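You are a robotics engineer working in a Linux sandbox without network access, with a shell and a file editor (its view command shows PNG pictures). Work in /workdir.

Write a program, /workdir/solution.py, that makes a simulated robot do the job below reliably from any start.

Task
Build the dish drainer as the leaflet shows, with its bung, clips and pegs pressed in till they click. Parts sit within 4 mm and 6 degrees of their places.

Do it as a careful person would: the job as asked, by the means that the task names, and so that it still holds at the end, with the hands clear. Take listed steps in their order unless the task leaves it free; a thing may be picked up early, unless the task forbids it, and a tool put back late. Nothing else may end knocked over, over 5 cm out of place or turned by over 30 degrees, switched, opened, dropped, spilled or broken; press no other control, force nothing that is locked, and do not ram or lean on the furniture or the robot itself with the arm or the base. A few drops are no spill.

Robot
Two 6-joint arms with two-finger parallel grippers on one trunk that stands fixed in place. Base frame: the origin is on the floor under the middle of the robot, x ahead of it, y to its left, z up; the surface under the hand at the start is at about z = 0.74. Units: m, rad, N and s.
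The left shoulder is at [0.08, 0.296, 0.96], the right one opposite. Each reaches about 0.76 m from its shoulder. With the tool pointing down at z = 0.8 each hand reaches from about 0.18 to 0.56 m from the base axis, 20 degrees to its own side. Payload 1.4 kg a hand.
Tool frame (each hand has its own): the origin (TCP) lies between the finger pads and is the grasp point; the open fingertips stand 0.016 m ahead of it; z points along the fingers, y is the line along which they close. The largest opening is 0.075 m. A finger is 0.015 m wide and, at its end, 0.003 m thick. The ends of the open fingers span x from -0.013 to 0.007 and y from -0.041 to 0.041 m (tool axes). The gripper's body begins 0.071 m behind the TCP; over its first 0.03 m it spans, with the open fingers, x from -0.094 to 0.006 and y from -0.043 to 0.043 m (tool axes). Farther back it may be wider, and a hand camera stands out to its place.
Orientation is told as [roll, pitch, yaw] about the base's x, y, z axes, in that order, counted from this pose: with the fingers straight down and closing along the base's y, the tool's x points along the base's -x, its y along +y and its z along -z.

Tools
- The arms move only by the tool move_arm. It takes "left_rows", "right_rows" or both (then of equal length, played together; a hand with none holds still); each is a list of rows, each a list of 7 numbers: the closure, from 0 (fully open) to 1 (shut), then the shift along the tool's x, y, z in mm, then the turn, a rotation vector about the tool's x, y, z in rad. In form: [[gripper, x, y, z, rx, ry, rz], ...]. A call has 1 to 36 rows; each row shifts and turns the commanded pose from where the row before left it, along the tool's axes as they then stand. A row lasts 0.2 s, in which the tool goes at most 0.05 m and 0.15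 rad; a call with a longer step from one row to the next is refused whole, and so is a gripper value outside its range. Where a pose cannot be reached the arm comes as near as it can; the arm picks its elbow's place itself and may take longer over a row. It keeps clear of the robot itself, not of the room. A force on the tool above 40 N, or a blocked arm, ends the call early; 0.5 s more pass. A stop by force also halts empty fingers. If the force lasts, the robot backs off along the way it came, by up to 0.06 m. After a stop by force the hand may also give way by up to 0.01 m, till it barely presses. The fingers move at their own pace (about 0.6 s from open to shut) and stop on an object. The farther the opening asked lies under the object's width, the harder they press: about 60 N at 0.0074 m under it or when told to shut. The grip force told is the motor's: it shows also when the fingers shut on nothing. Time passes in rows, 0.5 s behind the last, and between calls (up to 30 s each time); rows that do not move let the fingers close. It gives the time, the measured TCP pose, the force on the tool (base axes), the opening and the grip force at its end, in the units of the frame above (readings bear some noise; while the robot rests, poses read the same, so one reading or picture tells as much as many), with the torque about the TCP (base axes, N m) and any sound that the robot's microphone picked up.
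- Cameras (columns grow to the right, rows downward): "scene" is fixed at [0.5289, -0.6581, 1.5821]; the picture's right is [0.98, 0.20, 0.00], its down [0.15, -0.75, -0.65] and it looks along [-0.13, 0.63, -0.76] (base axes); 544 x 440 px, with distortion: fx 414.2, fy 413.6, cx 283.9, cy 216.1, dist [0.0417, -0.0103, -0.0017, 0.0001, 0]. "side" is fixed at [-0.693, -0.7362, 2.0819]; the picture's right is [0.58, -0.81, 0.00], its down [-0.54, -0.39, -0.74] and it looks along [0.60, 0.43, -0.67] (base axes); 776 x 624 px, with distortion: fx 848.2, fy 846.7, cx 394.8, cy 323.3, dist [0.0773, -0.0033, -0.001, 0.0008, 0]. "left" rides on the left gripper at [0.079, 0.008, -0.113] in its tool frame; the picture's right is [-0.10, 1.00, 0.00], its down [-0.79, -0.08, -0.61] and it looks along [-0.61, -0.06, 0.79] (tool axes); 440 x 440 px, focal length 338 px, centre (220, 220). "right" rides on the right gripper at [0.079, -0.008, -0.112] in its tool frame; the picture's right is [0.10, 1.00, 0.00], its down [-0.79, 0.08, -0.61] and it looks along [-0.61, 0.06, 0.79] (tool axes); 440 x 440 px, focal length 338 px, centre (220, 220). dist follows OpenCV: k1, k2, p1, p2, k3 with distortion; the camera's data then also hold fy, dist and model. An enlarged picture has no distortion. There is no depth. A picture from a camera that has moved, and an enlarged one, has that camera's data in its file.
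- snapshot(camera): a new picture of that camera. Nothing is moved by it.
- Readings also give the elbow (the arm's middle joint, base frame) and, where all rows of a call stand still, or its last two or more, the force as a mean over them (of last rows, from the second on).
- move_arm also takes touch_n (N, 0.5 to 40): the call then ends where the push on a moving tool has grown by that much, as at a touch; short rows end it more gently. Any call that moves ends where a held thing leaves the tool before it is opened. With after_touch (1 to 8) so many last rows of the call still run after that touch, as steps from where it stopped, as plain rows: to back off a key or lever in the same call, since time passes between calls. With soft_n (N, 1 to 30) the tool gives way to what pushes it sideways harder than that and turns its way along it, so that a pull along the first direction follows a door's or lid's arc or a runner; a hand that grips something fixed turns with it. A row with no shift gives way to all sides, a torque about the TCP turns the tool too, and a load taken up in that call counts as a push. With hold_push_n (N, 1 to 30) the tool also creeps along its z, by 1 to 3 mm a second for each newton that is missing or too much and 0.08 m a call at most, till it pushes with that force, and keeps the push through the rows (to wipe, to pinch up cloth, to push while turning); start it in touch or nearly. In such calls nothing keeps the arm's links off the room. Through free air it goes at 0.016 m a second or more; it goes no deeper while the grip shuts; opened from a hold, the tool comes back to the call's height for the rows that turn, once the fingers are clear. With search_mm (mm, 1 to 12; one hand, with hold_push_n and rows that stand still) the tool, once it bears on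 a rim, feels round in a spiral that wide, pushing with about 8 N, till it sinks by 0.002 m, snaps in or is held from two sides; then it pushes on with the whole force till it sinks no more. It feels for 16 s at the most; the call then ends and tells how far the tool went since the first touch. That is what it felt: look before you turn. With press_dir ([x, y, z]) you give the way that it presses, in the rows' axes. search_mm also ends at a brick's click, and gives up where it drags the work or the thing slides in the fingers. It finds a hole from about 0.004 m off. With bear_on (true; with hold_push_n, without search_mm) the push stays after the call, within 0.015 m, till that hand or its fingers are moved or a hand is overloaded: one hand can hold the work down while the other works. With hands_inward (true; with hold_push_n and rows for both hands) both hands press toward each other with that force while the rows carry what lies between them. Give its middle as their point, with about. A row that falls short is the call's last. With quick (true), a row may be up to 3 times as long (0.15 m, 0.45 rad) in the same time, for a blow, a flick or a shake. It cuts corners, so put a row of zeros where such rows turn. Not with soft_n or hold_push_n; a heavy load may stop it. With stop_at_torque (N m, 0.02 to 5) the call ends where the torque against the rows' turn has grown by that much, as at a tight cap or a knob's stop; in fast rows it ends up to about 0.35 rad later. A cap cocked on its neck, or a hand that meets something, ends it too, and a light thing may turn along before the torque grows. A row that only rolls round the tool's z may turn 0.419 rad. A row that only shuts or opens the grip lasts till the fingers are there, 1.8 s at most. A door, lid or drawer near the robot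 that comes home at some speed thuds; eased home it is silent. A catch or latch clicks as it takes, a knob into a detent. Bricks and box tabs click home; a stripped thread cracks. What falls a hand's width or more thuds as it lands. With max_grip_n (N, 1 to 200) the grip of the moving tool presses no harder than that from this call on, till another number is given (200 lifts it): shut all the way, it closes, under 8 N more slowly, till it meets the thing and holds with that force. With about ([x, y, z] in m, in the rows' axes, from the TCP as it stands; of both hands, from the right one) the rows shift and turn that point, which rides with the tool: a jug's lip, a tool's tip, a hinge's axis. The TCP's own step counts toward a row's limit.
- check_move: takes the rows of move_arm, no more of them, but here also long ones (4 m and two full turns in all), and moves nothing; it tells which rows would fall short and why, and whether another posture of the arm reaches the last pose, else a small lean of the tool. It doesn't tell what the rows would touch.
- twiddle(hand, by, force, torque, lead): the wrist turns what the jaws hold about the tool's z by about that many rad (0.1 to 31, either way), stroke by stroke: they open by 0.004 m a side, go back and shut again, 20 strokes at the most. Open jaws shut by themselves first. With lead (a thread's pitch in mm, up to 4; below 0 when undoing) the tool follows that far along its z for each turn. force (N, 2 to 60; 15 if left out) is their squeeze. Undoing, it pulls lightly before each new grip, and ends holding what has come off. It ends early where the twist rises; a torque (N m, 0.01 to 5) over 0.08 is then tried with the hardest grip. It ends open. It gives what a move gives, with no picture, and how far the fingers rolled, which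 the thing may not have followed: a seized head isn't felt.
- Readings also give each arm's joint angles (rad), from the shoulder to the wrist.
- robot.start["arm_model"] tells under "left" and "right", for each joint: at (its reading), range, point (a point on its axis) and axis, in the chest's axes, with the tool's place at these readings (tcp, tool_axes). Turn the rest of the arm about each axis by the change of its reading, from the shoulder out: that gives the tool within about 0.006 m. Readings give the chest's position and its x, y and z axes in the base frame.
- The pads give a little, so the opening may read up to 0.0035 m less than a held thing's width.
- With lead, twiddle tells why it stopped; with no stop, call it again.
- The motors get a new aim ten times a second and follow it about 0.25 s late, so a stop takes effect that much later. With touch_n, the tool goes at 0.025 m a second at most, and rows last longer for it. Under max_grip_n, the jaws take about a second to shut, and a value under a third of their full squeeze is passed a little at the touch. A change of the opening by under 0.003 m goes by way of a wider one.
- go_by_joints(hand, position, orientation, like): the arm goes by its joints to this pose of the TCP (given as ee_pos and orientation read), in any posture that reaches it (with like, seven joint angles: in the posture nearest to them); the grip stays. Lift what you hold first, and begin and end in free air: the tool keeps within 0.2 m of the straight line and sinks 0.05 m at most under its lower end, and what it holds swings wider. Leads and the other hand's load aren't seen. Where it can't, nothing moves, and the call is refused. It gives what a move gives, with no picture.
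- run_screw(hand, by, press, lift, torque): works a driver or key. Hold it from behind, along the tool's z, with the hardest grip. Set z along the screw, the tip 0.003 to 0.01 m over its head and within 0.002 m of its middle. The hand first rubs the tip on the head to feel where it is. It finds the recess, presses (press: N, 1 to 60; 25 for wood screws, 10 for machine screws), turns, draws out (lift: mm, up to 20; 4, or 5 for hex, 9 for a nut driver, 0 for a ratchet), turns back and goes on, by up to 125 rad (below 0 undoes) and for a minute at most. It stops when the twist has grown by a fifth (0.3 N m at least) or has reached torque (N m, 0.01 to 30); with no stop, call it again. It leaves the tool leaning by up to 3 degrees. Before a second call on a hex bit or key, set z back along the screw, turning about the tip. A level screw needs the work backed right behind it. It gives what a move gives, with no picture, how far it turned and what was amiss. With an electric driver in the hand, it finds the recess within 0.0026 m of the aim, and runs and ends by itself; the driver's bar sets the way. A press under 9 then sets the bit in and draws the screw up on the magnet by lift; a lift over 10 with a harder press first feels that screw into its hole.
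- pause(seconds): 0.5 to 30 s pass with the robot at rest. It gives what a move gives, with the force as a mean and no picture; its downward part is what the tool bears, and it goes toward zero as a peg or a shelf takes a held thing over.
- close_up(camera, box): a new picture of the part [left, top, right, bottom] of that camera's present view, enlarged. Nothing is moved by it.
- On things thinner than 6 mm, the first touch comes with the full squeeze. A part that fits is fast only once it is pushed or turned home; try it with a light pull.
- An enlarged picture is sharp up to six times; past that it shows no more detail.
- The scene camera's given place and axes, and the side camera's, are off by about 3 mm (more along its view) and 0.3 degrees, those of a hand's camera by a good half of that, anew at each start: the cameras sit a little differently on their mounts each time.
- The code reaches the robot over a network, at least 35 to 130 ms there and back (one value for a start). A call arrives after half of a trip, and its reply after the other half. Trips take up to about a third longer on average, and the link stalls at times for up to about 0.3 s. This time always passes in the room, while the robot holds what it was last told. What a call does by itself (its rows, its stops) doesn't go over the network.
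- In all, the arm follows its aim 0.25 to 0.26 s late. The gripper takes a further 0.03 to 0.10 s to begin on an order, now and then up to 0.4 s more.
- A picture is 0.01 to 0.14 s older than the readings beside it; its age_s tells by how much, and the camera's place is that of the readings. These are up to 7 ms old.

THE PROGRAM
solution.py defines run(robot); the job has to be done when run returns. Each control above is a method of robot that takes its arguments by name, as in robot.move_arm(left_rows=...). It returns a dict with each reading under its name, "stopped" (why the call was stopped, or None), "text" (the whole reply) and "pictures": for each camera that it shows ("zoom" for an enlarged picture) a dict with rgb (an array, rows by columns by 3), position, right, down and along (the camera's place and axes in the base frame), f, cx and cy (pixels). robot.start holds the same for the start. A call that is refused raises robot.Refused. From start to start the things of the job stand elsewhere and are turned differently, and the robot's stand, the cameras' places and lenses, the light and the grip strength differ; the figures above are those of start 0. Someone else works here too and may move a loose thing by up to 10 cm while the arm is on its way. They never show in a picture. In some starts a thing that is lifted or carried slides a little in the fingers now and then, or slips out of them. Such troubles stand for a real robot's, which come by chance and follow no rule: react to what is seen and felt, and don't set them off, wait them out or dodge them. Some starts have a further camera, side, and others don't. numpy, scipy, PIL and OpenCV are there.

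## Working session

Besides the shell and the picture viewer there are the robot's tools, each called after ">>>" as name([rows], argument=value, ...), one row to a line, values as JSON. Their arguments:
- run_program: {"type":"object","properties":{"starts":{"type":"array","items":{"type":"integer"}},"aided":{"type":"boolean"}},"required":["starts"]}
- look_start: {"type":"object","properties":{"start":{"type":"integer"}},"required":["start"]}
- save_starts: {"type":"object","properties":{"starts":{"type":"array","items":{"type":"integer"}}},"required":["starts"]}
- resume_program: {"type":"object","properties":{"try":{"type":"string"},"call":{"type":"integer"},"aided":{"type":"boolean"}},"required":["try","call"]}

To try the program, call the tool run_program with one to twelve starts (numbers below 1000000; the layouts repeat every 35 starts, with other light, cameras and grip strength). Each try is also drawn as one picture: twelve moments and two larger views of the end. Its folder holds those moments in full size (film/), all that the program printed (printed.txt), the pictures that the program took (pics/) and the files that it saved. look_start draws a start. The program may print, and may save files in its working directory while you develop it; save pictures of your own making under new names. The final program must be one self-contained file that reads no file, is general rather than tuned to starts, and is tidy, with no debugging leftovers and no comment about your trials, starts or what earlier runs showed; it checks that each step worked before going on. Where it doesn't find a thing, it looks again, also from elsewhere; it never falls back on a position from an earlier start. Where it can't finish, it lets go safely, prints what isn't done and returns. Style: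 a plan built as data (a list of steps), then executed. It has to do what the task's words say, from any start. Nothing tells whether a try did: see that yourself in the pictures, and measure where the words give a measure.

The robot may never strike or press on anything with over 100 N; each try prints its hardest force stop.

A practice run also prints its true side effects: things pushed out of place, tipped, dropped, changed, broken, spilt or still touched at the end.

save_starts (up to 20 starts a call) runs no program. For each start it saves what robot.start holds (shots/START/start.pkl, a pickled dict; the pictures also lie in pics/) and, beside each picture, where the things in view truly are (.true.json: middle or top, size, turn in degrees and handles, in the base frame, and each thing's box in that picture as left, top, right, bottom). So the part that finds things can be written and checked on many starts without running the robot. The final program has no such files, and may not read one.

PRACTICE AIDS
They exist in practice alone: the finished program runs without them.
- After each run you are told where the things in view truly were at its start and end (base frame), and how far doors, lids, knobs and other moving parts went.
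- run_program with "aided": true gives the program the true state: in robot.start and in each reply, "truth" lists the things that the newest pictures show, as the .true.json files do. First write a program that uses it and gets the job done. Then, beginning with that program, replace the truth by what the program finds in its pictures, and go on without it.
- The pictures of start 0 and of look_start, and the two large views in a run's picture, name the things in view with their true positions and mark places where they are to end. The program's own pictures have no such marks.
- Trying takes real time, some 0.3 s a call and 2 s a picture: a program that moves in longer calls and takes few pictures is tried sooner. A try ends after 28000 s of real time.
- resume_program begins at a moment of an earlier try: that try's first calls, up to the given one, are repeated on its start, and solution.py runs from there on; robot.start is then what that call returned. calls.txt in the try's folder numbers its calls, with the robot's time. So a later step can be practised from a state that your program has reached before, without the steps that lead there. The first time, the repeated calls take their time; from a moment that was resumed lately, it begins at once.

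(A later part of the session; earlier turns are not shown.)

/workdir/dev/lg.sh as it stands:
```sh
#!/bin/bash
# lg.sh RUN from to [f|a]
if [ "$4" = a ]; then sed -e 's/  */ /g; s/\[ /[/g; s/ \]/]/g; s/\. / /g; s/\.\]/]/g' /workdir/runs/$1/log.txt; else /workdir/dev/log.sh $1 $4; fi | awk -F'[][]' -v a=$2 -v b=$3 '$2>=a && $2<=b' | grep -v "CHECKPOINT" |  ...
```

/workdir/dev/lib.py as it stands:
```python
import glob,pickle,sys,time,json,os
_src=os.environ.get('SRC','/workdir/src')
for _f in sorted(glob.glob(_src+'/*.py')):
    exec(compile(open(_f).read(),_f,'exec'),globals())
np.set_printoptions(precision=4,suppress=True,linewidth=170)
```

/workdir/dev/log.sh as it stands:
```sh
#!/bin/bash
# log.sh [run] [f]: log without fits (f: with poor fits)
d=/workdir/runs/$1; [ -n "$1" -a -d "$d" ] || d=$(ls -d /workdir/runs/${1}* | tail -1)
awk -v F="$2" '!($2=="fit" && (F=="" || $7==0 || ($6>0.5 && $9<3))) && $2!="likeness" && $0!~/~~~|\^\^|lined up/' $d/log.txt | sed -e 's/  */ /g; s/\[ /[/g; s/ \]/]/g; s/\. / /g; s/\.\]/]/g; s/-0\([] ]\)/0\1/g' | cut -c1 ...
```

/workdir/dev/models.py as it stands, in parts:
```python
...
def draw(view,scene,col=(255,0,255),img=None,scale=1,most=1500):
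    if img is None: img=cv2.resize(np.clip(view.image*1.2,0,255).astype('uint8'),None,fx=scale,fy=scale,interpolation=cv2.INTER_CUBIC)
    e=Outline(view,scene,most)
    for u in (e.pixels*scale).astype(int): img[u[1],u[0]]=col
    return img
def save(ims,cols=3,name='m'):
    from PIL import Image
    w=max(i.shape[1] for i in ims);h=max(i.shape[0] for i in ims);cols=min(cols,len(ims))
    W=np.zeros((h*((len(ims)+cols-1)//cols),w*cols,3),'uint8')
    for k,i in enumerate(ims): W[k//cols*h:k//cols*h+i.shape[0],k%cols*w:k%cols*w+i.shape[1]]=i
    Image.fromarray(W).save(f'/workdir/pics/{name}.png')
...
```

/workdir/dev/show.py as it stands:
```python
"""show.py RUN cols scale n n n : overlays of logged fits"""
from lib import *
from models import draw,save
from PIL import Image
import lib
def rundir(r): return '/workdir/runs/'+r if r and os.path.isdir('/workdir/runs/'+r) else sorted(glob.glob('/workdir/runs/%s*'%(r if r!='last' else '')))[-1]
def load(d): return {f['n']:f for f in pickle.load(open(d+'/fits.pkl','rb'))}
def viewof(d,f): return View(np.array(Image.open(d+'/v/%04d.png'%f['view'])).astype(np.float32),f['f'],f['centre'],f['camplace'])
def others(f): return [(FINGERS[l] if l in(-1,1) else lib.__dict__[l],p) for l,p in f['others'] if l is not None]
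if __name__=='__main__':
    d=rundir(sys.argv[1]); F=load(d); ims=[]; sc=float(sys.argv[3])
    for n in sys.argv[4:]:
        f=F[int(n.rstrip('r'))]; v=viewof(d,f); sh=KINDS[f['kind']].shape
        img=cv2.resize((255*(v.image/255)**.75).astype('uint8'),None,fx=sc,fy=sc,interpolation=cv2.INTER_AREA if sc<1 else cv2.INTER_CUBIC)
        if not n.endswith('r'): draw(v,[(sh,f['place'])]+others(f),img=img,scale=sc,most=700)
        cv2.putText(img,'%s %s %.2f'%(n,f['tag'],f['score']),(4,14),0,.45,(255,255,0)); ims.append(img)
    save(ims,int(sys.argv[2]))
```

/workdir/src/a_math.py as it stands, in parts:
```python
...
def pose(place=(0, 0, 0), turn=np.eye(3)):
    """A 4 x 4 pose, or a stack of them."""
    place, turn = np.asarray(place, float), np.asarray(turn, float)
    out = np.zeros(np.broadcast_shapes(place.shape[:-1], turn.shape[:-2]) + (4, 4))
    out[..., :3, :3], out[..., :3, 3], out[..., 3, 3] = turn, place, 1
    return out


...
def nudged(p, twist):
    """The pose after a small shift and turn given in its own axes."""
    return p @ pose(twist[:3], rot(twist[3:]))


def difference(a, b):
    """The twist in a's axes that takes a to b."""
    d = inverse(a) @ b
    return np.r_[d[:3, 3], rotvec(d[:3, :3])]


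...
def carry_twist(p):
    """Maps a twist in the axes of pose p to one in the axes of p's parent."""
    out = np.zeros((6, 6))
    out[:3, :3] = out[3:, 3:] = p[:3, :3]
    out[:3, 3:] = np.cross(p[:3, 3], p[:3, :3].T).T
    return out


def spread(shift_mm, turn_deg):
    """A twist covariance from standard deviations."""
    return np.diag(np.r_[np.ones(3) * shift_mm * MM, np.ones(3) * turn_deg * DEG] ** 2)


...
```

```bash
cd /workdir; python dev/show.py 026_start3 3 0.95 372r 372 170r 170 169 382; python - <<'E'
from PIL import Image
a=Image.open('/workdir/pics/m.png'); a.save('/workdir/pics/m1.png')
E
python dev/show.py 026_start8 3 0.95 273r 273 274; cat src/d_vision.py
```

```text
# ---------------------------------------------------------------- seeing known shapes in a picture

class View:
    """A picture without distortion, and the pinhole camera that took it."""

    def __init__(self, image, f, centre, place):
        self.image, self.f, self.centre, self.place = image, f, np.array(centre, float), place
        self.size = np.array(image.shape[1::-1])

    @classmethod
    def of(cls, picture):
        image, f, centre = picture["rgb"].astype(np.float32), picture["f"], (picture["cx"], picture["cy"])
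        if "dist" in picture:
            lens = np.array([[f, 0, centre[0] - 0.5], [0, picture.get("fy", f), centre[1] - 0.5], [0, 0, 1]])
            plain = lens.copy()
            plain[1, 1] = f
            image = cv2.undistort(image, lens, np.array(picture["dist"], float), None, plain)
        axes = rot(rotvec(np.c_[picture["right"], picture["down"], picture["along"]]))
        return cls(image, f, centre, pose(picture["position"], axes))

    def shrunk(self, times):
        if times == 1:
            return self
        width, height = self.size // times
        image = cv2.resize(self.image[:height * times, :width * times], (width, height), interpolation=cv2.INTER_AREA)
        return View(image, self.f / times, self.centre / times, self.place)

    def project(self, points):
        """Pixels of points given in the camera's axes."""
        return points[..., :2] / np.maximum(points[..., 2:], 1e-3) * self.f + self.centre

    def rays(self, pixels):
        return np.c_[(pixels - self.centre) / self.f, np.ones(len(pixels))]

    def holds(self, pixels, margin=0):
        return ((pixels > margin) & (pixels < self.size - margin)).all(-1)

    def cast(self, scene, pixels):
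        """What pixels would show of a scene of (shape, pose in the camera's axes): index, depth and normal, colour."""
        rays = self.rays(pixels)
        index, depth = np.full(len(rays), -1), np.full(len(rays), 9.0)
        normal, colour = np.zeros((len(rays), 3)), np.full((len(rays), 3), 80.0)

        def covered(corners, among):
            if corners[:, 2].min() < 0.005:
                return among[:len(among) * (corners[:, 2].max() > 0)]
            spots, mine = self.project(corners), pixels[among]
            return among[((mine >= spots.min(0) - 0.01) & (mine <= spots.max(0) + 0.01)).all(1)]

        for number, (shape, place) in enumerate(scene):
            near = covered(apply(place, shape.frame), np.arange(len(rays)))
            for solid in shape.solids if len(near) else ():
                mine = covered(apply(place, solid.corners), near)
                if not len(mine):
                    continue
                normals = solid.planes[:, :3] @ place[:3, :3].T
                slope = rays[mine] @ normals.T
                meet = (normals @ place[:3, 3] - solid.planes[:, 3]) / np.where(slope == 0, 1e-12, slope)
                entries = np.where(slope < 0, meet, -np.inf)
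                enter, leave = entries.max(1), np.where(slope >= 0, meet, np.inf).min(1)
                hit = (enter < leave) & (enter > 0) & (enter < depth[mine])
                mine = mine[hit]
                index[mine], depth[mine], colour[mine] = number, enter[hit], solid.colour
                normal[mine] = normals[entries[hit].argmax(1)]
        return index, depth, normal, colour

    def sample(self, pixels):
        spots = (pixels - 0.5).astype(np.float32)
        return cv2.remap(self.image, spots[..., 0], spots[..., 1], cv2.INTER_LINEAR, borderMode=cv2.BORDER_REPLICATE)


class Outline:
    """Points along the visible edges of a scene's first shape, and the contrast to be expected across each."""

    def __init__(self, view, scene, most=500):
        shape, place = scene[0]
        corners = apply(place, shape.corners)
        a, b = corners[shape.ends[:, 0]], corners[shape.ends[:, 1]]
        facing = (shape.faces @ place[:3, :3].T * a[:, None]).sum(2) < 0
        drawn = np.flatnonzero(((facing[:, 0] != facing[:, 1]) | (facing.all(1) & shape.sharp))
                               & (np.minimum(a[:, 2], b[:, 2]) > 0.02))
        lengths = np.linalg.norm(view.project(a[drawn]) - view.project(b[drawn]), axis=1)
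        marks = np.r_[0, np.cumsum(lengths)]
        along = np.interp(np.arange(0.5, marks[-1], max(1.5, marks[-1] / 30000)), marks, np.arange(len(marks)))
        edge, share = drawn[along.astype(int)], (along % 1)[:, None]
        points = a[edge] + share * (b - a)[edge]
        keep = np.flatnonzero(view.holds(view.project(points), 3))
        keep = keep[::max(1, len(keep) // (2 * most))]
        edge, share, points = edge[keep], share[keep], points[keep]
        pixels = view.project(points)
        across = unit(view.project(points + 1e-4 * unit(b - a)[edge]) - pixels)[:, ::-1] * [1, -1]

        probes = pixels + np.array([0, -1.2, 1.2, -4, 4])[:, None, None] * across
        index, depth, normal, colour = (v.reshape(5, len(pixels), *v.shape[1:])
                                        for v in view.cast(scene, probes.reshape(-1, 2)))
        nearer = points[:, 2] - depth
        hidden = (nearer[0] > 0.6 * MM) | ((index[1:] != 0) & (nearer[1:] > 4 * MM)).any(0)
        off_plane = ((view.rays(probes[1]) * depth[1, :, None] - view.rays(probes[2]) * depth[2, :, None])
                     * normal[1]).sum(1)
        alike = (colour[1] == colour[2]).all(1)
        smooth = alike & ((normal[1] * normal[2]).sum(1) > 0.8) & (abs(off_plane) < 1.5 * MM)
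        shade = 0.62 + 0.38 * np.clip(normal @ view.place[2, :3], -0.3, 1)
        shade *= np.where(nearer < -3 * MM, 0.88, 1)
        lit = colour * shade[..., None]
        contrast = np.linalg.norm(lit[2] - lit[1], axis=1) / (np.linalg.norm(lit[2] + lit[1], axis=1) / 2 + 40)
        shiny = (colour[1:3] == COLOURS["steel"]).all(2).any(0) & (colour[1:3].min((0, 2)) > 50)
        tint = unit(lit[2]) - unit(lit[1])
        tinted = shiny & (np.linalg.norm(tint, axis=1) > 0.08)
        contrast[shiny] = np.maximum(contrast[shiny], 0.3)
        keep = np.flatnonzero(~hidden & ~smooth & (contrast > 0.03))
        keep = keep[np.linspace(0, len(keep) - 1, min(len(keep), most)).astype(int)]

        self.view, self.count = view, len(keep)
        self.edge, self.share, self.points = edge[keep], share[keep], points[keep]
        self.pixels, self.across = pixels[keep], across[keep]
        self.change = np.where(tinted[:, None], 2 * unit(tint), unit(lit[2] - lit[1]))[keep]
        self.doubt = np.where(shiny, 0.3, np.where(alike | (contrast < 0.2), 0.5, 0.12))[keep]
        self.weight = np.clip(contrast[keep] / 0.4, 0.25, 1) * np.where(alike[keep], 0.6, 1)
        self.own = apply(inverse(place), self.points)
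        z = self.points[:, 2:]
        self.pull = np.c_[self.across, -(self.across * self.points[:, :2] / z).sum(1)] * view.f / z @ place[:3, :3]
        self.jacobian = np.c_[self.pull, np.cross(self.own, self.pull)]
        length = np.argmax(shape.high - shape.low)
        beyond = self.own[:, length] > shape.middle[length]
        self.end_weights = self.weight * abs(unit(self.pull)[:, length]) * np.array([beyond, ~beyond])
        outward = (index[1] == 0) * 1.0 - (index[2] == 0)
        self.swell = (outward * np.where(shiny, 0.5 * MM, 0.2 * MM))[keep] * view.f / z[:, 0]

    def search(self, reach):
        """Look across each point for edges: their strength (0 to 1) and exact offset, for each pixel of offset."""
        offsets = np.arange(-reach - 2, reach + 3)
        line = self.pixels[:, None] + offsets[:, None] * self.across[:, None]
        beside = self.across[:, None, ::-1] * [1, -1]
        profile = sum(self.view.sample(line + k * beside) for k in (-1.5, 0, 1.5)) / 3
        slope = (profile[:, 2:] - profile[:, :-2]) / 2
        doubt = self.doubt[:, None]
        steep = np.maximum((slope * self.change[:, None]).sum(2), 0) * (1 - doubt)
        steep += np.linalg.norm(slope, axis=2) * doubt
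        before, here, after = steep[:, :-2], steep[:, 1:-1], steep[:, 2:]
        peak = (here > before) & (here >= after) & self.view.holds(line[:, 2:-2], 2)
        sharp = np.maximum(here - 1.0, 0) / (np.linalg.norm(profile[:, 2:-2], axis=2) + 50)
        self.strength = np.where(peak, sharp ** 2 / (sharp ** 2 + 0.025 ** 2) * (0.7 + 0.3 * np.tanh(sharp * 6)), 0)
        self.offset = offsets[2:-2] + np.where(peak, (after - before) / np.maximum(4 * here - 2 * (before + after), 1e-6), 0)
        self.reach = reach

    def support(self, blur):
        """For each point and pixel of offset, how well an edge nearby would agree."""
        steps = np.arange(-self.reach, self.reach + 1)
        out = np.zeros_like(self.strength)
        for k in range(-int(2.5 * blur), int(2.5 * blur) + 1):
            gap = np.roll(self.offset, k, 1) - steps
            out = np.maximum(out, np.roll(self.strength, k, 1) * np.exp(-0.5 * (gap / blur) ** 2))
        ends = self.end_weights.sum(0)
        weight = self.weight + ends * np.clip(0.25 * self.weight.sum() / (ends.sum() + 1e-6) - 1, 0, 4)
        return np.pad(out * weight[:, None] / weight.sum(), ((0, 0), (1, 1)))

    def match(self, moved, blur):
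        """Each point's best edge near where it has moved: its offset, and its weight from 0 to 1."""
        agree = self.strength * np.exp(-0.5 * ((self.offset - moved[:, None]) / blur) ** 2)
        best = np.arange(self.count), agree.argmax(1)
        return self.offset[best], agree[best]


class Fit:
    """Where a scene's first shape is in a picture, starting from its expected pose and that pose's covariance.

    `score` tells how much of its outline lies on edges, and `ends` the same for the worse of its two ends.
    """

    REACH = 12

    def __init__(self, view, scene, covariance):
        self.shape, self.expected = scene[0]
        self.place, self.others = self.expected, scene[1:]
        self.prior = np.linalg.inv(covariance + spread(0.05, 0.03))
        self.random = np.random.default_rng(0)
        self.score, self.ends, self.count, self.surprise = 0.0, 0.0, 0, 0.0
        edges = self._outline(view)
        if edges is None:
            return
        blur = np.sqrt(np.percentile((edges.jacobian @ covariance * edges.jacobian).sum(1), 80))
        extent = np.ptp(edges.pixels, axis=0).max()
        times = 1
        while 2.5 * blur > self.REACH * times and extent > 50 * times and times < 8:
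            times *= 2
        reach = int(np.clip(3 * blur / times, 6, 2 * self.REACH))
        open_range = covariance + spread(0.05, 0.03)
        while times >= 1:
            small = view.shrunk(times)
            for coarse in (True, True, False)[0 if reach > 8 else 1:]:
                edges = self._outline(small, 250 if coarse else 500)
                if edges is None:
                    break
                edges.search(reach if coarse else 4)
                self._settle(edges, self._explore(edges, open_range) if coarse else np.zeros(6))
            else:
                loose = edges.jacobian.T @ edges.jacobian / edges.count / 1.5 ** 2
                open_range, reach = np.linalg.inv(self.prior + loose), 8
            times //= 2
        if edges is None:
            self.score, self.count = 0.0, 0
        off = difference(self.expected, self.place)
        self.surprise = np.sqrt(off @ self.prior @ off)

    def _outline(self, view, most=120):
        edges = Outline(view, [(self.shape, self.place)] + self.others, most)
        return edges if edges.count >= 15 else None

    def _explore(self, edges, covariance):
        """Cross-entropy search for the twist that puts most edge points on edges."""
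        off = difference(self.expected, self.place)
        mean, best = np.zeros(6), np.zeros(6)
        covariance = covariance * 1.5
        rows = np.arange(edges.count) * (2 * edges.reach + 3) + edges.reach + 1
        for blur, draws in ((2.5, 1500), (2.0, 700), (1.5, 400), (1.2, 400), (1.0, 300)):
            twists = mean + self.random.standard_normal((draws, 6)) @ np.linalg.cholesky(covariance).T
            twists[0], twists[1] = best, 0
            moved = np.clip(np.rint(twists @ edges.jacobian.T), -edges.reach - 1, edges.reach + 1).astype(int)
            score = edges.support(blur).ravel()[rows + moved].sum(1)
            score -= 0.004 * ((twists + off) @ self.prior * (twists + off)).sum(1)
            elite = twists[np.argsort(-score)[:25]]
            best, mean = elite[0], elite[:8].mean(0)
            covariance = np.cov(elite.T) + 0.08 * covariance
        return best

    def _settle(self, edges, twist):
        """Weighted least squares. Neighbouring points err together, and the whole silhouette may seem to swell or shrink."""
        off = difference(self.expected, self.place)
        model_error = 0.3 * MM * edges.view.f / np.median(edges.points[:, 2])
        worth = min(40 / edges.weight.sum(), 0.3) / (0.5 ** 2 + model_error ** 2)
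        swell = 0.0
        for blur in (2.0, 1.5, 1.2, 1.0, 1.0, 1.0):
            offset, agree = edges.match(edges.jacobian @ twist + swell * edges.swell, blur)
            weights = agree * edges.weight * worth
            absorbed = weights * edges.swell / (weights @ edges.swell ** 2 + 1)
            weighted = (edges.jacobian.T - np.outer(absorbed @ edges.jacobian, edges.swell)) * weights
            self.information = weighted @ edges.jacobian
            twist = np.linalg.solve(self.information + self.prior, weighted @ offset - self.prior @ off)
            swell = np.clip(absorbed @ (offset - edges.jacobian @ twist), -1.5, 1.5)
        self.gradient = weighted @ (offset - edges.jacobian @ twist)
        self.place = nudged(self.place, twist)
        self.score, self.count = agree @ edges.weight / edges.weight.sum(), edges.count
        amounts = edges.end_weights.sum(1)
        shown = amounts > max(0.15 * amounts.max(), 1)
        self.ends = min((edges.end_weights @ agree)[shown] / amounts[shown]) * (0.2 + 0.4 * shown.sum()) if shown.any() else 0.3
```

View /workdir/pics/m1.png

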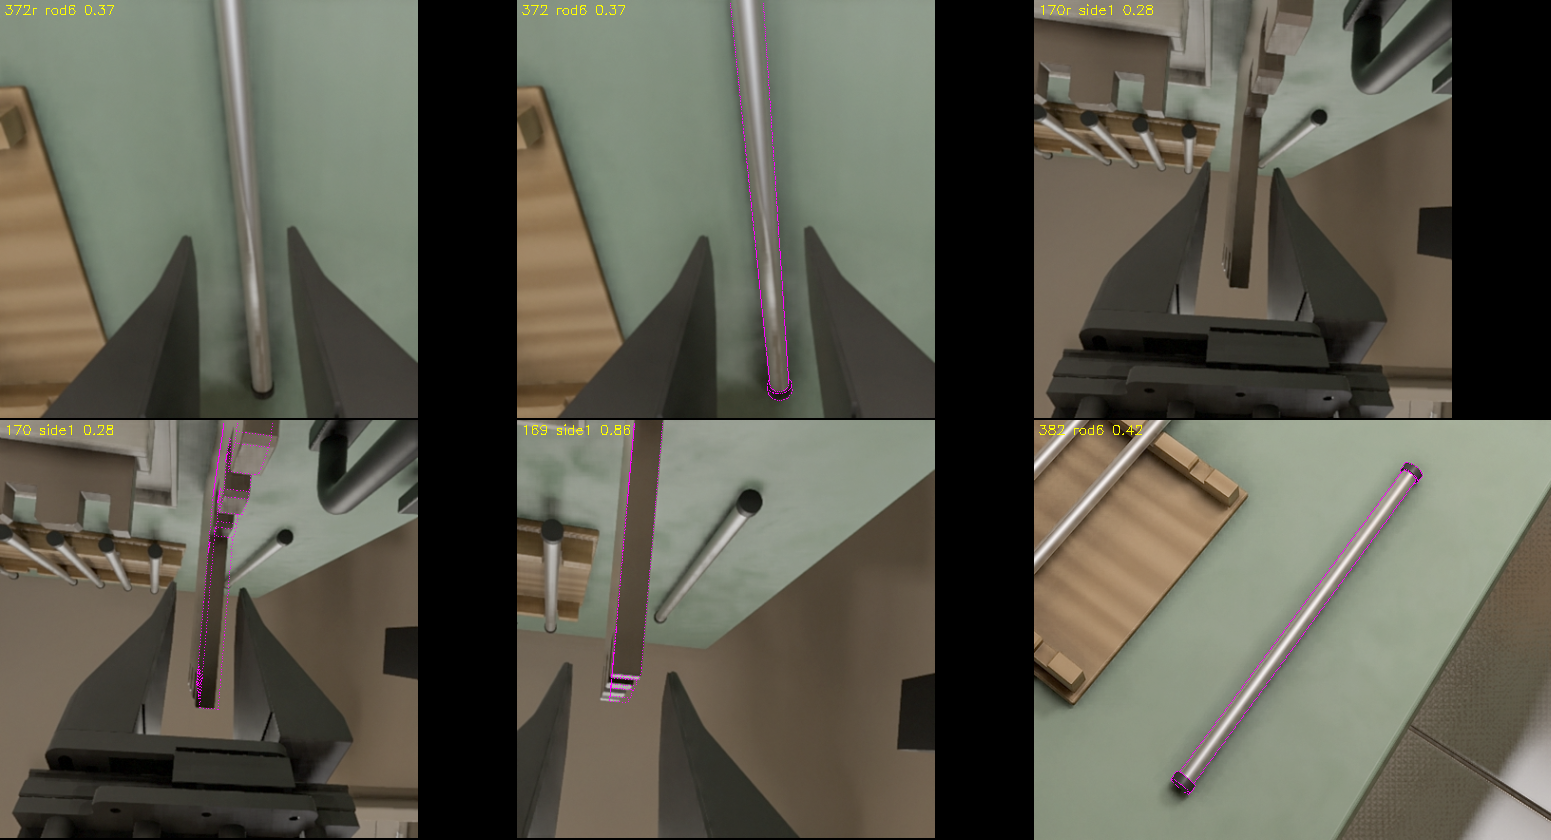

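View /workdir/pics/m.png

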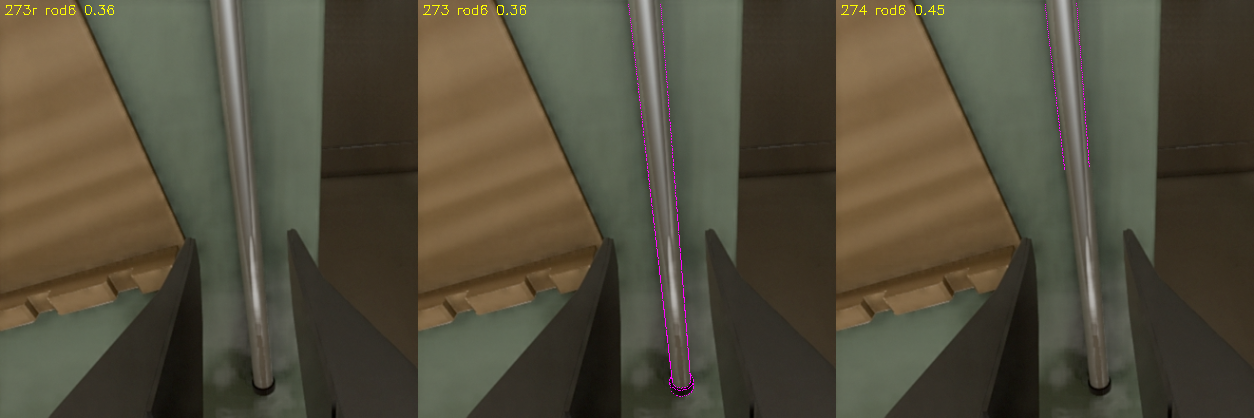

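```bash
cd /workdir; cat dev/refit.py; cat src/e_belief.py
```

```text
from show import *
from models import *
def gather(kind,runs,N,least=.55,cams=None,test=lambda f:True):
    c=[]
    for r in runs:
        d=rundir(r); c+=[(d,f) for f in load(d).values() if f['kind']==kind and f['score']>least and (not cams or f['cam'] in cams) and test(f)]
    keep=[]
    while c and len(keep)<N:   # far-apart views
        def nov(f): return min([np.linalg.norm(inverse(f['place'])[:3,3]-inverse(g['place'])[:3,3])+.05*abs(np.log(f['f']/g['f'])) for _,g in keep]+[.2])+.1*f['score']
        i=int(np.argmax([nov(f) for _,f in c])); keep.append(c.pop(i))
    return [dict(view=viewof(d,f),place=f['place'],others=others(f),prior=spread(1.5,1),f=f) for d,f in keep]

# ---------------------------------------------------------------- what is believed to be where

class Belief:
    """One Kalman filter over all that is known only roughly: cameras, arms and things."""

    SIZE = 260

    def __init__(self):
        self.covariance = np.zeros((self.SIZE, self.SIZE))
        self.members, self.used = [], 0

    def enrol(self, member, size):
        self.members.append(member)
        self.used += size
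        return slice(self.used - size, self.used)

    def doubt(self, frame, seen_from):
        """A frame's pose in another's axes, and its covariance."""
        relative, slope = self._relate(frame, seen_from)
        return relative, slope @ self.covariance @ slope.T

    def learn(self, frame, seen_from, measured, information, gradient=np.zeros(6)):
        """Take in a measurement of one frame's pose in another's axes."""
        relative, slope = self._relate(frame, seen_from)
        off = difference(relative, measured)
        curved = np.linalg.norm(off[3:]) * np.diag([0.2, 0.2, 0.2, 1, 1, 1]) * 0.05
        soften = np.linalg.inv(np.eye(6) + information @ curved ** 2)
        pull, information = soften @ (information @ off + gradient), soften @ information
        shared = self.covariance @ slope.T
        gain = shared @ np.linalg.inv(np.eye(6) + information @ slope @ shared)
        self.covariance -= gain @ information @ shared.T
        self.covariance = (self.covariance + self.covariance.T) / 2
        step = gain @ pull
        for member in self.members:
            member.correct(step[member.span])

    @staticmethod
    def _relate(frame, seen_from):
        relative = inverse(seen_from.place) @ frame.place
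        return relative, frame.slope() - carry_twist(inverse(relative)) @ seen_from.slope()


class Frame:
    """An uncertain pose that rides on a parent frame, or on none."""

    def __init__(self, belief, parent=None, local=np.eye(4), covariance=np.zeros((6, 6))):
        self.belief, self.span = belief, belief.enrol(self, 6)
        self.reset(parent, local, covariance)

    @property
    def place(self):
        return self.local if self.parent is None else self.parent.place @ self.local

    def slope(self):
        """How its twist depends on the filter's state."""
        out = np.zeros((6, Belief.SIZE))
        out[:, self.span] = np.eye(6)
        return out if self.parent is None else out + carry_twist(inverse(self.local)) @ self.parent.slope()

    def correct(self, step):
        self.local = nudged(self.local, step)

    def reset(self, parent, local, covariance):
        self.parent, self.local = parent, local
        self.belief.covariance[self.span] = self.belief.covariance[:, self.span] = 0
        self.loosen(covariance)

    def loosen(self, covariance):
        self.belief.covariance[self.span, self.span] += covariance

    def rename(self, turn):
        """Give it other axes."""
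        self.local, slope, covariance = self.local @ turn, carry_twist(inverse(turn)), self.belief.covariance
        covariance[self.span] = slope @ covariance[self.span]
        covariance[:, self.span] = covariance[:, self.span] @ slope.T

    def hand_to(self, parent):
        """Let it ride on another frame from now on."""
        self.local, slope = self.belief._relate(self, parent)
        self.parent, covariance = parent, self.belief.covariance
        shared = slope @ covariance
        covariance[self.span], covariance[:, self.span] = shared, shared.T
        covariance[self.span, self.span] = shared @ slope.T


class Hand:
    """Where a gripper truly is, given its motors' angles: each joint is offset, sags, and has play."""

    WANDER = np.array([0.16, 0.14, 0.14, 0.2, 0.2, 0.25]) * DEG
    OFFSET = np.array([1, 1.5, 1.5, 3, 2, 2]) * DEG
    SAG = np.array([0, 0.03, 0.05, 0.4, 0.4, 0]) * DEG
    SLACK = np.array([0, 0, 0, 0.15, 0.15, 0]) * DEG

    def __init__(self, belief, kinematics, q):
        self.belief, self.kinematics, self.span = belief, kinematics, belief.enrol(self, 24)
        self.foot = Frame(belief, None, pose(kinematics.base), spread(8, 0.6))
        self.errors = np.r_[np.zeros(12), self.SAG, self.SLACK]
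        doubts = np.r_[self.WANDER, self.OFFSET, self.SAG * 0.6 + 0.04 * DEG, self.SLACK * 0.7]
        belief.covariance[self.span, self.span] = np.diag(doubts ** 2)
        self.q = q
        self.moved(q)

    def _causes(self, q):
        torque = self.kinematics.gravity(q)
        return np.stack([np.ones_like(q), np.ones_like(q), torque, np.tanh(torque / 0.08)], -2)

    def _bend(self, causes):
        return (causes * self.errors.reshape(4, 6)).sum(-2)

    @property
    def stand(self):
        return self.foot.place @ pose(-self.kinematics.base)

    def true_joints(self, q):
        return q + self._bend(self._causes(q))

    def pose_at(self, q):
        return self.stand @ self.kinematics.forward(self.true_joints(q))

    def joints_for(self, places):
        """The motor angles that truly give these tool poses, and the room they leave."""
        true = self.kinematics.solve(inverse(self.stand) @ places)
        q = true - self._bend(self._causes(true))
        q = true - self._bend(self._causes(q))
        return q, np.minimum(self.kinematics.room(q), self.kinematics.room(true) + 0.1)

    @property
    def place(self):
        if self._place is None:
            self._place = self.stand @ self.kinematics.forward(self.q + self._bend(self.causes))
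        return self._place

    def slope(self):
        out = carry_twist(inverse(self.place) @ self.foot.place) @ self.foot.slope()
        jacobian = self.kinematics.jacobian(self.q + self._bend(self.causes))
        out[:, self.span] = np.hstack([jacobian * cause for cause in self.causes])
        return out

    def correct(self, step):
        self.errors, self._place = self.errors + step, None

    def moved(self, q, kept=1.0):
        """New motor angles; `kept` tells how much of the joints' present play outlasts the move."""
        kept *= np.exp(-abs(q - self.q).sum() / (60 * DEG))
        own, covariance = slice(self.span.start, self.span.start + 6), self.belief.covariance
        self.errors[:6] *= kept
        covariance[own] *= kept
        covariance[:, own] *= kept
        covariance[own, own] += np.diag((1 - kept ** 2) * self.WANDER ** 2)
        self.q, self.causes, self._place = q, self._causes(q), None
```

```bash
cd /workdir; cat > dev/t_one.py <<'E'
"""t_one.py RUN n shift turn tries: refit a logged picture"""
from show import *
d=rundir(sys.argv[1]); F=load(d); ims=[]
for n in sys.argv[2].split(','):
    f=F[int(n)]; v=viewof(d,f); sh=KINDS[f['kind']].shape
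    cov=f['cov']+carry_twist(pose(sh.middle))@spread(float(sys.argv[3]),float(sys.argv[4]))@carry_twist(pose(sh.middle)).T
    print('prior sd',np.sqrt(np.diag(f['cov']))[:3]*1e3,np.sqrt(np.diag(f['cov']))[3:]/DEG)
    rng=np.random.default_rng(0); R=[]
    for i in range(int(sys.argv[5])):
        s=nudged(f['rel'],rng.multivariate_normal(np.zeros(6),cov)*(i>0))
        R.append(Fit(v,[(sh,s)]+others(f),cov/2))
    print([round(r.score,2) for r in R])
    R.sort(key=lambda r:-r.score)
    for r in R[:3]:
        dd=difference(f['rel'],r.place); print('%.2f e%.2f'%(r.score,r.ends),r.count,(dd[:3]*1e3).round(1),(dd[3:]/DEG).round(1))
    img=(255*(v.image/255)**.75).astype('uint8'); img=cv2.resize(img,None,fx=1.6,fy=1.6); draw(v,[(sh,R[0].place)]+others(f),img=img,scale=1.6,most=700); ims.append(img)
save(ims,3)
E
python dev/t_one.py 026_start3 170 3 2 20
```

```text
prior sd [3.2953 1.7688 1.6775] [0.328  0.6134 0.3099]
[np.float64(0.4), np.float64(0.48), np.float64(0.42), np.float64(0.43), np.float64(0.48), np.float64(0.42), np.float64(0.49), np.float64(0.44), np.float64(0.47), np.float64(0.43), np.float64(0.5), np.float64(0.48), np.float64(0.48), np.float64(0.38), np.float64(0.46), np.float64(0.43), np.float64(0.43), np.float64(0.62), np.float64(0.46), np.float64(0.49)]
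0.62 e0.59 500 [-3.1  1.3  2. ] [-0.   0.8 -2.6]
0.50 e0.60 500 [-1.3  1.4  1.3] [-0.2  0.4 -2.9]
0.49 e0.36 500 [ 7.9  2.3 -1.6] [ 1.3 -1.5  1.4]
```

View /workdir/pics/m.png

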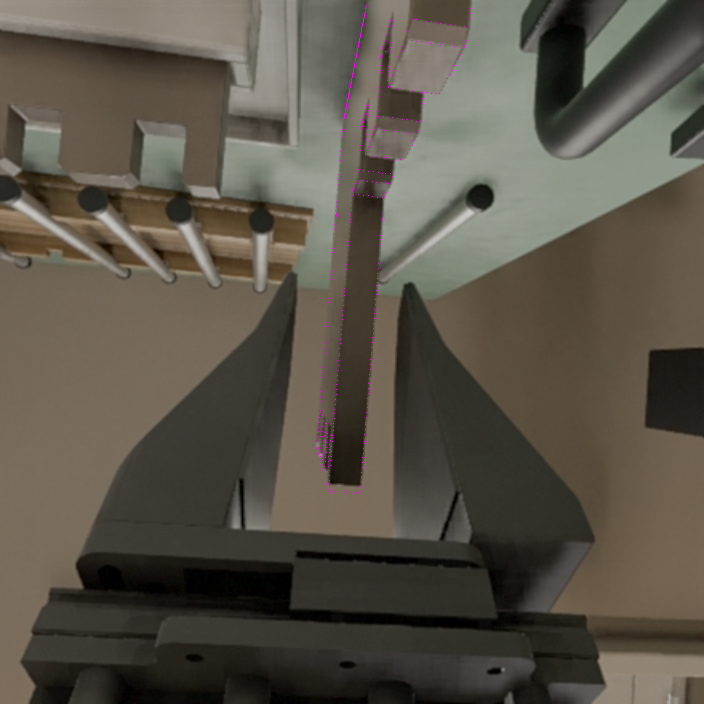

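```bash
cd /workdir; dev/lg.sh 026_start17 85 120 a | cut -c1-230 | grep -v likeness | head -40; cat src/h_space.py; cat dev/t_why.py
```

```text
[88] missing ['long_clip1']
[88] ===== bung0 right cost 1.1 [0 0 20] lean 0 
[92] fit 63 right bung0 0.00 446 sur 0.0 e0.00 [-2.3 -0.5 -1.4] [-1 -0.8 -7.1]
[92] fit 64 right bung0 0.00 433 sur 0.0 e0.00 [4 -6.5 -6.6] [-6.8 11.3 -1.8]
[92] TROUBLE the bung is not where it was
[94] fit 65 scene holder0 0.65 500 sur 1.5 e0.34 [-0.1 0.5 -0.6] [0.1 -0.1 -0]
[95] fit 66 scene cradle0 0.59 500 sur 0.1 e0.72 [-0 0.1 -0.1] [-0 -0 -0]
[96] fit 67 side holder0 0.58 467 sur 0.9 e0.28 [0.4 0.4 -1.1] [0.1 0 0]
[97] fit 68 side cradle0 0.57 497 sur 0.6 e0.54 [0 0.2 -0.2] [-0 0 0]
[99] fit 69 scene bung0 0.66 269 sur 0.3 e0.69 [-0.4 0.4 0.1] [-0.1 -0 0.2]
[99] missing ['long_clip1']
[99] ===== bung0 right cost 1.6 [0 0 21] lean 12 
[101] >> ["right hand out of reach, approached as far as the arm can: row 11 (row 11: the arm would meet the robot's body; short by 0.006 m and 0.017 rad)"]
[101] TROUBLE the right arm was stopped on its way
[103] missing ['long_clip1']
[103] ===== bung0 right cost 1.6 [0 0 21] lean 12 
[105] >> ["right hand out of reach, approached as far as the arm can: row 12 (row 12: the arm would meet the robot's body; short by 0.005 m and 0.017 rad)"]
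[105] TROUBLE the right arm was stopped on its way
[107] missing ['long_clip1']
[107] ===== bung0 right cost 1.6 [0 0 21] lean 12 
[109] >> ["right hand out of reach, approached as far as the arm can: row 12 (row 12: the arm would meet the robot's body; short by 0.008 m and 0.017 rad)"]
[109] TROUBLE the right arm was stopped on its way
[111] missing ['long_clip1']
[111] ===== bung0 right cost 1.6 [0 0 21] lean 12 
[113] >> ["right hand out of reach, approached as far as the arm can: row 12 (row 12: the arm would meet the robot's body; short by 0.009 m and 0.017 rad)"]
[113] TROUBLE the right arm was stopped on its way
[115] missing ['long_clip1']
[115] ===== bung0 right cost 1.6 [0 0 21] lean 12 
[117] >> ["right hand out of reach, approached as far as the arm can: row 12 (row 12: the arm would meet the robot's body; short by 0.009 m and 0.017 rad)"]
[117] TROUBLE the right arm was stopped on its way
[117] GAVE UP the right arm was stopped on its way
[119] UNDONE ['bung', 'side', 'side', 'rod', 'rod', 'rod', 'rod', 'long clip', 'long clip', 'rod', 'rod', 'rod', 'handle clip', 'handle clip', 'peg', 'peg', 'peg', 'peg', 'pot', 'divider']
[119] real time 277 cpu 37

# ---------------------------------------------------------------- keeping clear

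class Space:
    """What one arm has to keep clear of."""

    SPARE = np.array([0, 0, 4, 4, 0, 5, 5]) * MM  # beyond the fingers' clearance, for each piece of Arm.body
    TRANSIT = 22 * MM
    ALOFT = 0.115

    def __init__(self, cell, arm, ignoring=(), also=()):
        self.arm, self.floor = arm, cell.table.place[2, 3]
        other = cell.other(arm)
        scene = [(t.shape, t.place) for t in cell.things if t not in ignoring and t is not arm.held] + [*cell.room, *also]
        scene += other.body(other.hand.q, other.gap) if other not in ignoring else []
        points = np.vstack([apply(place, shape.skin) for shape, place in scene])
        self.points = np.asfortranarray(points[np.argsort(points[:, 1])])

    def gaps(self, shape, places, within, tips=0.0):
        """How near a shape comes to anything, at each of its poses."""
        corners = apply(places, shape.corners)
        lows, highs = corners.min(1), corners.max(1)
        out = np.minimum(within, (lows[:, 2] - self.floor + tips) * (1 + 2 * (tips > 0)))
        low, high = lows.min(0) - within, highs.max(0) + within
        strip = self.points[slice(*np.searchsorted(self.points[:, 1], [low[1], high[1]]))]
        near = np.asfortranarray(strip[boxed(strip, low, high)])
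        for i, place in enumerate(places if len(near) else ()):
            mine = near[boxed(near, lows[i] - within, highs[i] + within)]
            if len(mine):
                out[i] = min(out[i], shape.distance((mine - place[:3, 3]) @ place[:3, :3], within).min())
        return out

    def clearance(self, postures, gap, within, load=None, least=-1.0, tips=0.0):
        """The same for the whole arm and a load (shape, pose in the tool's axes); gives up once under `least`."""
        body = self.arm.body(postures, gap)
        pieces = [(shape, places, spare) for (shape, places), spare in zip(body, self.SPARE)]
        del pieces[4]
        if load:
            pieces.insert(0, (load[0], body[2][1] @ load[1], 0))
        out = np.full(len(postures), within)
        for shape, places, spare in pieces:
            out = np.minimum(out, self.gaps(shape, places, within + spare, tips * (shape in FINGERS.values())) - spare)
            if (out < least).any():
                break
        return out

    def upward(self, q, gap, load):
        """Postures from this one straight up, till the hand and its load are above whatever may lie about."""
        tool = self.arm.hand.pose_at(q)
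        lowest = min(tool[2, 3] - 0.016, *(apply(tool @ load[1], load[0].corners)[:, 2] if load else [9]))
        postures = self.arm.straight(tool, shifted(tool, Z * max(0, self.floor + self.ALOFT - lowest)))[::3]
        if len(postures) < 2:
            return [q]
        postures = postures + q - postures[0]
        clear = self.clearance(postures, gap, self.TRANSIT, load)
        return list(postures[np.minimum.accumulate(clear >= clear[0] - MM)])

    def route(self, goal, gap, load=None):
        """Postures that lead the arm from where it is to a goal: up, across and down."""
        up, down = self.upward(self.arm.goal, gap, load), self.upward(goal, gap, load)[::-1]
        return up[1:] + self.across(up[-1], down[0], gap, load) + down[1:]

    def across(self, start, goal, gap, load):
        """Postures from one to another, rising as far as needed."""
        kinematics = self.arm.kinematics
        ends = self.clearance(np.array([start, goal]), gap, self.TRANSIT, load)

        def raised(q, share):
            return q + share * np.array([0, 0.1 - q[1], 1.7 - q[2], 1.25 - q[3], np.pi / 2 - q[4], 0])

        def worst(way):
            legs = []
            for a, b in zip(way, way[1:]):
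                tools = kinematics.forward(np.array([a, b]))
                count = (distance(*tools) + 0.12 * angle(*tools) + 0.1 * abs(b - a).max()) / (15 * MM)
                legs.append(np.linspace(a, b, int(count) + 2)[1:])
            postures = np.vstack(legs)
            tools = kinematics.forward(postures)
            need = np.full(len(tools), self.TRANSIT - MM)
            for end, clear in zip(kinematics.forward(np.array([start, goal])), ends):
                need = np.minimum(need, clear - 2 * MM + 0.15 * distance(tools, end))
            return (self.clearance(postures, gap, self.TRANSIT, load, need - 12 * MM) - need).min()

        shares = sorted(itertools.product((0, 0.2, 0.45, 0.7, 1), repeat=2), key=lambda s: sum(s) + max(s))
        tried = []
        for a, b in shares:
            way = [start, raised(start, a), raised(goal, b), goal]
            tried.append((worst(way), way[1:]))
            if tried[-1][0] >= 0:
                break
        margin, way = max(tried, key=lambda t: t[0])
        if margin < -10 * MM:
            raise Trouble("no free way for the %s arm" % self.arm.name)
        return way
"""t_why.py layout step arm seat|src|rough n"""
from devrun import *
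STATE['log']=sys.stdout
upto=int(sys.argv[2]); ai=int(sys.argv[3]); what=sys.argv[4]
cell=restore('000_off%02d'%int(sys.argv[1]),0); P_=leaflet()
for step in P_[:upto]:
    t=min([t for t in cell.stock[step.part] if not t.fitted],key=lambda t:t.place[0,3])
    t.reset(cell.table,inverse(cell.table.place)@step.place(cell),spread(1,1)); t.fitted=t.known=True; step.thing=t
step=P_[upto]; kind=KINDS[step.part]; arm=cell.arms[ai]; sp=Space(cell,arm,[cell.other(arm)])
t=[t for t in cell.stock[step.part] if not t.fitted][0]
A=Access(sp,kind,step.place(cell),seat=True) if what=='seat' else Access(sp,kind,t.place,kind.rough if what=='rough' else None)
print(step.part,A.place[:3,3],'finite',np.isfinite(A.costs).sum(),'leaflet',cell.stock['leaflet'][0].place[:3,3],heading(cell.stock['leaflet'][0].place)/DEG)
rows=[]
for g,t in zip(*np.nonzero(np.isfinite(A.costs))):
    grip=A.grips[g]; tool=A.tools[g,t]; q,room=arm.hand.joints_for(tool[None]); body=arm.body(q,grip.width+.011)
    gaps=[round(sp.gaps(s,p,.02,(1.5+5.5*abs(tool[2,1]))*MM*(i<2))[0]*1e3) for i,(s,p) in enumerate(body)]
    rows.append((-min(gaps),'%s w%.0f z %s cost %.1f room %.2f %s %s'%(((grip.place@PAD)[:3,3]*1e3).round(),grip.width*1e3,tool[:3,2].round(2),A.costs[g,t],room[0],gaps,bool(A.check(g,t)))))
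for r in sorted(rows)[:int(sys.argv[5])]: print(r[1])
```

```bash
cd /workdir; sed -n 95,200p src/a_math.py; cat src/b_geom.py | sed -n 20,104p
```

```text
def heading(p):
    return np.arctan2(p[1, 0], p[0, 0])


# ---------------------------------------------------------------- arm kinematics

class Kinematics:
    """Six joints: a swivel, three parallel pitch joints, a wrist swing and a roll."""

    JOINTS = [0, 1, 3, 4, 5, 6]

    def __init__(self, model, chest):
        self.zero = np.array(model["at"])[self.JOINTS]
        self.limits = np.array(model["range"])[self.JOINTS]
        self.points = apply(chest, np.array(model["point"])[self.JOINTS])
        self.axes = unit(np.array(model["axis"])[self.JOINTS] @ chest[:3, :3].T)
        self.tool = chest @ pose(model["tcp"], rot(rotvec(np.array(model["tool_axes"]).T)))
        self.base = self.points[0]
        self.signs = np.sign([self.axes[0] @ Z, self.axes[4] @ np.cross(self.tool[:3, 2], self.axes[1]),
                              self.axes[5] @ self.tool[:3, 2]])
        self.wrist = self.points[5] + self.axes[5] * ((self.points[4] - self.points[5]) @ self.axes[5])
        self.wrist_in_tool = apply(inverse(self.tool), self.wrist[None])[0]
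        radial = np.cross(self.axes[1], Z)
        self.flat = [(p - self.base) @ (radial + 1j * Z) for p in (*self.points[1:4], self.wrist)]
        self.angles0 = self._angles(self.tool)[0]

    def _angles(self, tool):
        """Swivel, summed pitch, swing and roll of tool poses, and the wrist in the arm's plane."""
        wrist = tool[..., :3, :3] @ self.wrist_in_tool + tool[..., :3, 3] - self.base
        radial = unit(wrist * [1, 1, 0])
        across = np.cross(Z, radial)
        along, tool_x, tool_y = tool[..., :3, 2], tool[..., :3, 0], tool[..., :3, 1]
        swing_axis = unit(np.cross(along, across))

        def dot(a, b):
            return (a * b).sum(-1)

        angles = np.stack([np.arctan2(radial[..., 1], radial[..., 0]),
                           np.arctan2(-swing_axis[..., 2], dot(swing_axis, radial)),
                           np.arcsin(np.clip(dot(along, across), -1, 1)),
                           np.arctan2(dot(swing_axis, tool_y), -dot(swing_axis, tool_x))], -1)
        return angles, dot(wrist, radial) + 1j * wrist[..., 2]

    def solve(self, tool):
        """Joint angles for tool poses; the elbow comes out straight where a pose is too far away."""
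        angles, wrist = self._angles(tool)
        swivel, pitch, swing, roll = np.moveaxis(angles - self.angles0, -1, 0)
        shoulder, elbow, knuckle, wrist0 = self.flat
        reach = wrist - (wrist0 - knuckle) * np.exp(-1j * pitch) - shoulder
        upper, fore = elbow - shoulder, knuckle - elbow
        cosine = (abs(reach) ** 2 - abs(upper) ** 2 - abs(fore) ** 2) / (2 * abs(upper) * abs(fore))
        second = np.arccos(np.clip(cosine, -1, 1)) + np.angle(fore / upper)
        first = -np.angle(reach / (upper + fore * np.exp(-1j * second)))
        return self.zero + np.stack([self.signs[0] * swivel, first, second, pitch - first - second,
                                     self.signs[1] * swing, self.signs[2] * roll], -1)

    def room(self, q):
        """How far (rad) postures stay from the joints' limits and from a stretched elbow."""
        shoulder, elbow, knuckle, _ = self.flat
        bend = q[..., 2] - self.zero[2] - np.angle((knuckle - elbow) / (elbow - shoulder))
        return np.minimum(np.minimum(q - self.limits[:, 0], self.limits[:, 1] - q).min(-1), bend - 0.3)

    def links(self, q):
        """How each link has moved from the model's own posture."""
        q, out = np.asarray(q, float), []
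        for i in range(6):
            turn = rot((q[..., i] - self.zero[i])[..., None] * self.axes[i])
            step = pose(self.points[i] - turn @ self.points[i], turn)
            out.append(out[-1] @ step if out else step)
        return out

    def forward(self, q):
        return self.links(q)[-1] @ self.tool

    def skeleton(self, links):
        """Shoulder, elbow, last pitch joint and wrist."""
        spots = zip(links[1:5], (*self.points[1:4], self.wrist))
        return np.stack([link[..., :3, :3] @ p + link[..., :3, 3] for link, p in spots], -2)

    def gravity(self, q):
        """The torque (N m) that the arm's own weight puts on each joint."""
        links = self.links(q)
        spots = self.skeleton(links)
        weights = [(1, 1.2, spots[..., 0:2, :].mean(-2)), (2, 0.9, spots[..., 1:3, :].mean(-2)),
                   (3, 0.45, spots[..., 3, :]), (4, 0.95, (links[-1] @ (self.tool @ [-0.042, 0, -0.112, 1]))[..., :3])]
        torques = []
        for i, link in enumerate(links):
            point, axis = (link @ np.r_[self.points[i], 1])[..., :3], link[..., :3, :3] @ self.axes[i]
            lever = sum((mass * (middle - point) for last, mass, middle in weights if last >= i), 0 * point)
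            torques.append(9.81 * (lever[..., 0] * axis[..., 1] - lever[..., 1] * axis[..., 0]))
        return np.stack(torques, -1)

    def jacobian(self, q):
        """Twist in tool axes for each joint."""
        links = self.links(q)
        back = inverse(links[-1] @ self.tool)
        columns = []
        for link, point, axis in zip(links, self.points, self.axes):
            seen = back @ link
            turned = seen[:3, :3] @ axis
            columns.append(np.r_[np.cross(apply(seen, point[None])[0], turned), turned])
        return np.array(columns).T

    def __init__(self, corners, colour):
        self.corners = np.array(corners, float) * MM
        self.material, self.colour = colour, np.array(COLOURS[colour], float)
        hull = ConvexHull(self.corners)
        self.triangles = hull.simplices
        self.planes = hull.equations[np.unique(hull.equations.round(5) + 0.0, axis=0, return_index=True)[1]]
        self.low, self.high = self.corners.min(0), self.corners.max(0)
        normals = hull.equations[:, :3]
        self.edges = [(np.delete(hull.simplices[i], k), normals[i], normals[j])
                      for i, row in enumerate(hull.neighbors) for k, j in enumerate(row)
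                      if i < j and normals[i] @ normals[j] < 0.9999]


class Shape:
    """A rigid thing made of convex pieces."""

    def __init__(self, solids, grain=3):
        self.solids, self.grain = solids, grain * MM
        self.corners = np.vstack([s.corners for s in solids])
        firsts = np.cumsum([0] + [len(s.corners) for s in solids])
        self.ends = np.array([e[0] + first for s, first in zip(solids, firsts) for e in s.edges])
        self.faces = np.array([e[1:] for s in solids for e in s.edges])
        self.sharp = (self.faces[:, 0] * self.faces[:, 1]).sum(1) < 0.8
        self.low, self.high = self.corners.min(0), self.corners.max(0)
        self.middle = (self.low + self.high) / 2
        self.frame = np.array(list(itertools.product(*zip(self.low, self.high))))

    @cached_property
    def skin(self):
        """Points all over its faces, about a grain apart."""
        step = self.grain
        points = []
        for a, b, c in np.vstack([s.corners[s.triangles] for s in self.solids]):
            a, b, c = np.roll([a, b, c], -np.linalg.norm([b - c, c - a, a - b], axis=1).argmin(), 0)
            down, over = (np.linspace(0, 1, int(np.linalg.norm(v) / step * 1.5) + 2) for v in (b - a, c - b))
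            points.append((a + down[:, None, None] * (b - a + over[:, None] * (c - b))).reshape(-1, 3))
        points = np.vstack([self.corners] + points)
        cells = np.floor((points - self.low) / step).astype(int) @ [1, 1 << 12, 1 << 24]
        return points[np.unique(cells, return_index=True)[1]]

    def distance(self, points, within):
        """How far points (in its own axes) are from it, a little underrated and capped."""
        out = np.full(len(points), within)
        near = boxed(points, self.low - within, self.high + within)
        for s in self.solids if len(near) else ():
            inside = near[boxed(points[near], s.low - within, s.high + within)]
            gaps = (s.planes[:, :3] @ points[inside].T + s.planes[:, 3:]).max(0)
            out[inside] = np.minimum(out[inside], gaps)
        return out


def box(xs, ys, zs, colour):
    return Solid(list(itertools.product(xs, ys, zs)), colour)


def about(middle, size):
    return middle - size / 2, middle + size / 2


def turned(profile, colour, centre=(0, 0, 0), axis=Z, sides=24):
    """A convex body of revolution from (place along the axis, diameter) pairs."""
    u = unit(np.cross(axis, X if abs(axis[0]) < 0.9 else Y))
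    angles = np.arange(sides)[:, None] * 2 * np.pi / sides
    ring = np.cos(angles) * u + np.sin(angles) * np.cross(axis, u)
    return Solid(np.vstack([centre + axis * h + (ring * d / 2 if d else 0) for h, d in profile]), colour)


def bar(a, b, radius, colour):
    """A blunt rod round the stretch from a to b."""
    length = np.linalg.norm(b - a)
    profile = [(-radius, radius), (-radius / 2, 2 * radius), (length + radius / 2, 2 * radius), (length + radius, radius)]
    return turned(profile, colour, a, unit(b - a), sides=8)


def walls(middle, inner, thick, zs, colour):
    """Four walls round a rectangular opening."""
    (x0, x1), (y0, y1) = about(middle[0], inner[0]), about(middle[1], inner[1])
    return [box((x0 - thick, x1 + thick), ys, zs, colour) for ys in ((y0 - thick, y0), (y1, y1 + thick))] + \
           [box(xs, (y0, y1), zs, colour) for xs in ((x0 - thick, x0), (x1, x1 + thick))]


def socket(x, y, zs, outer, inner, colour):
    return [turned([(zs[0], outer), (zs[1], outer)], colour, (x, y, 0)),
            turned([(zs[0], 0), (zs[1] + 0.02, inner)], "hole", (x, y, 0))]
```

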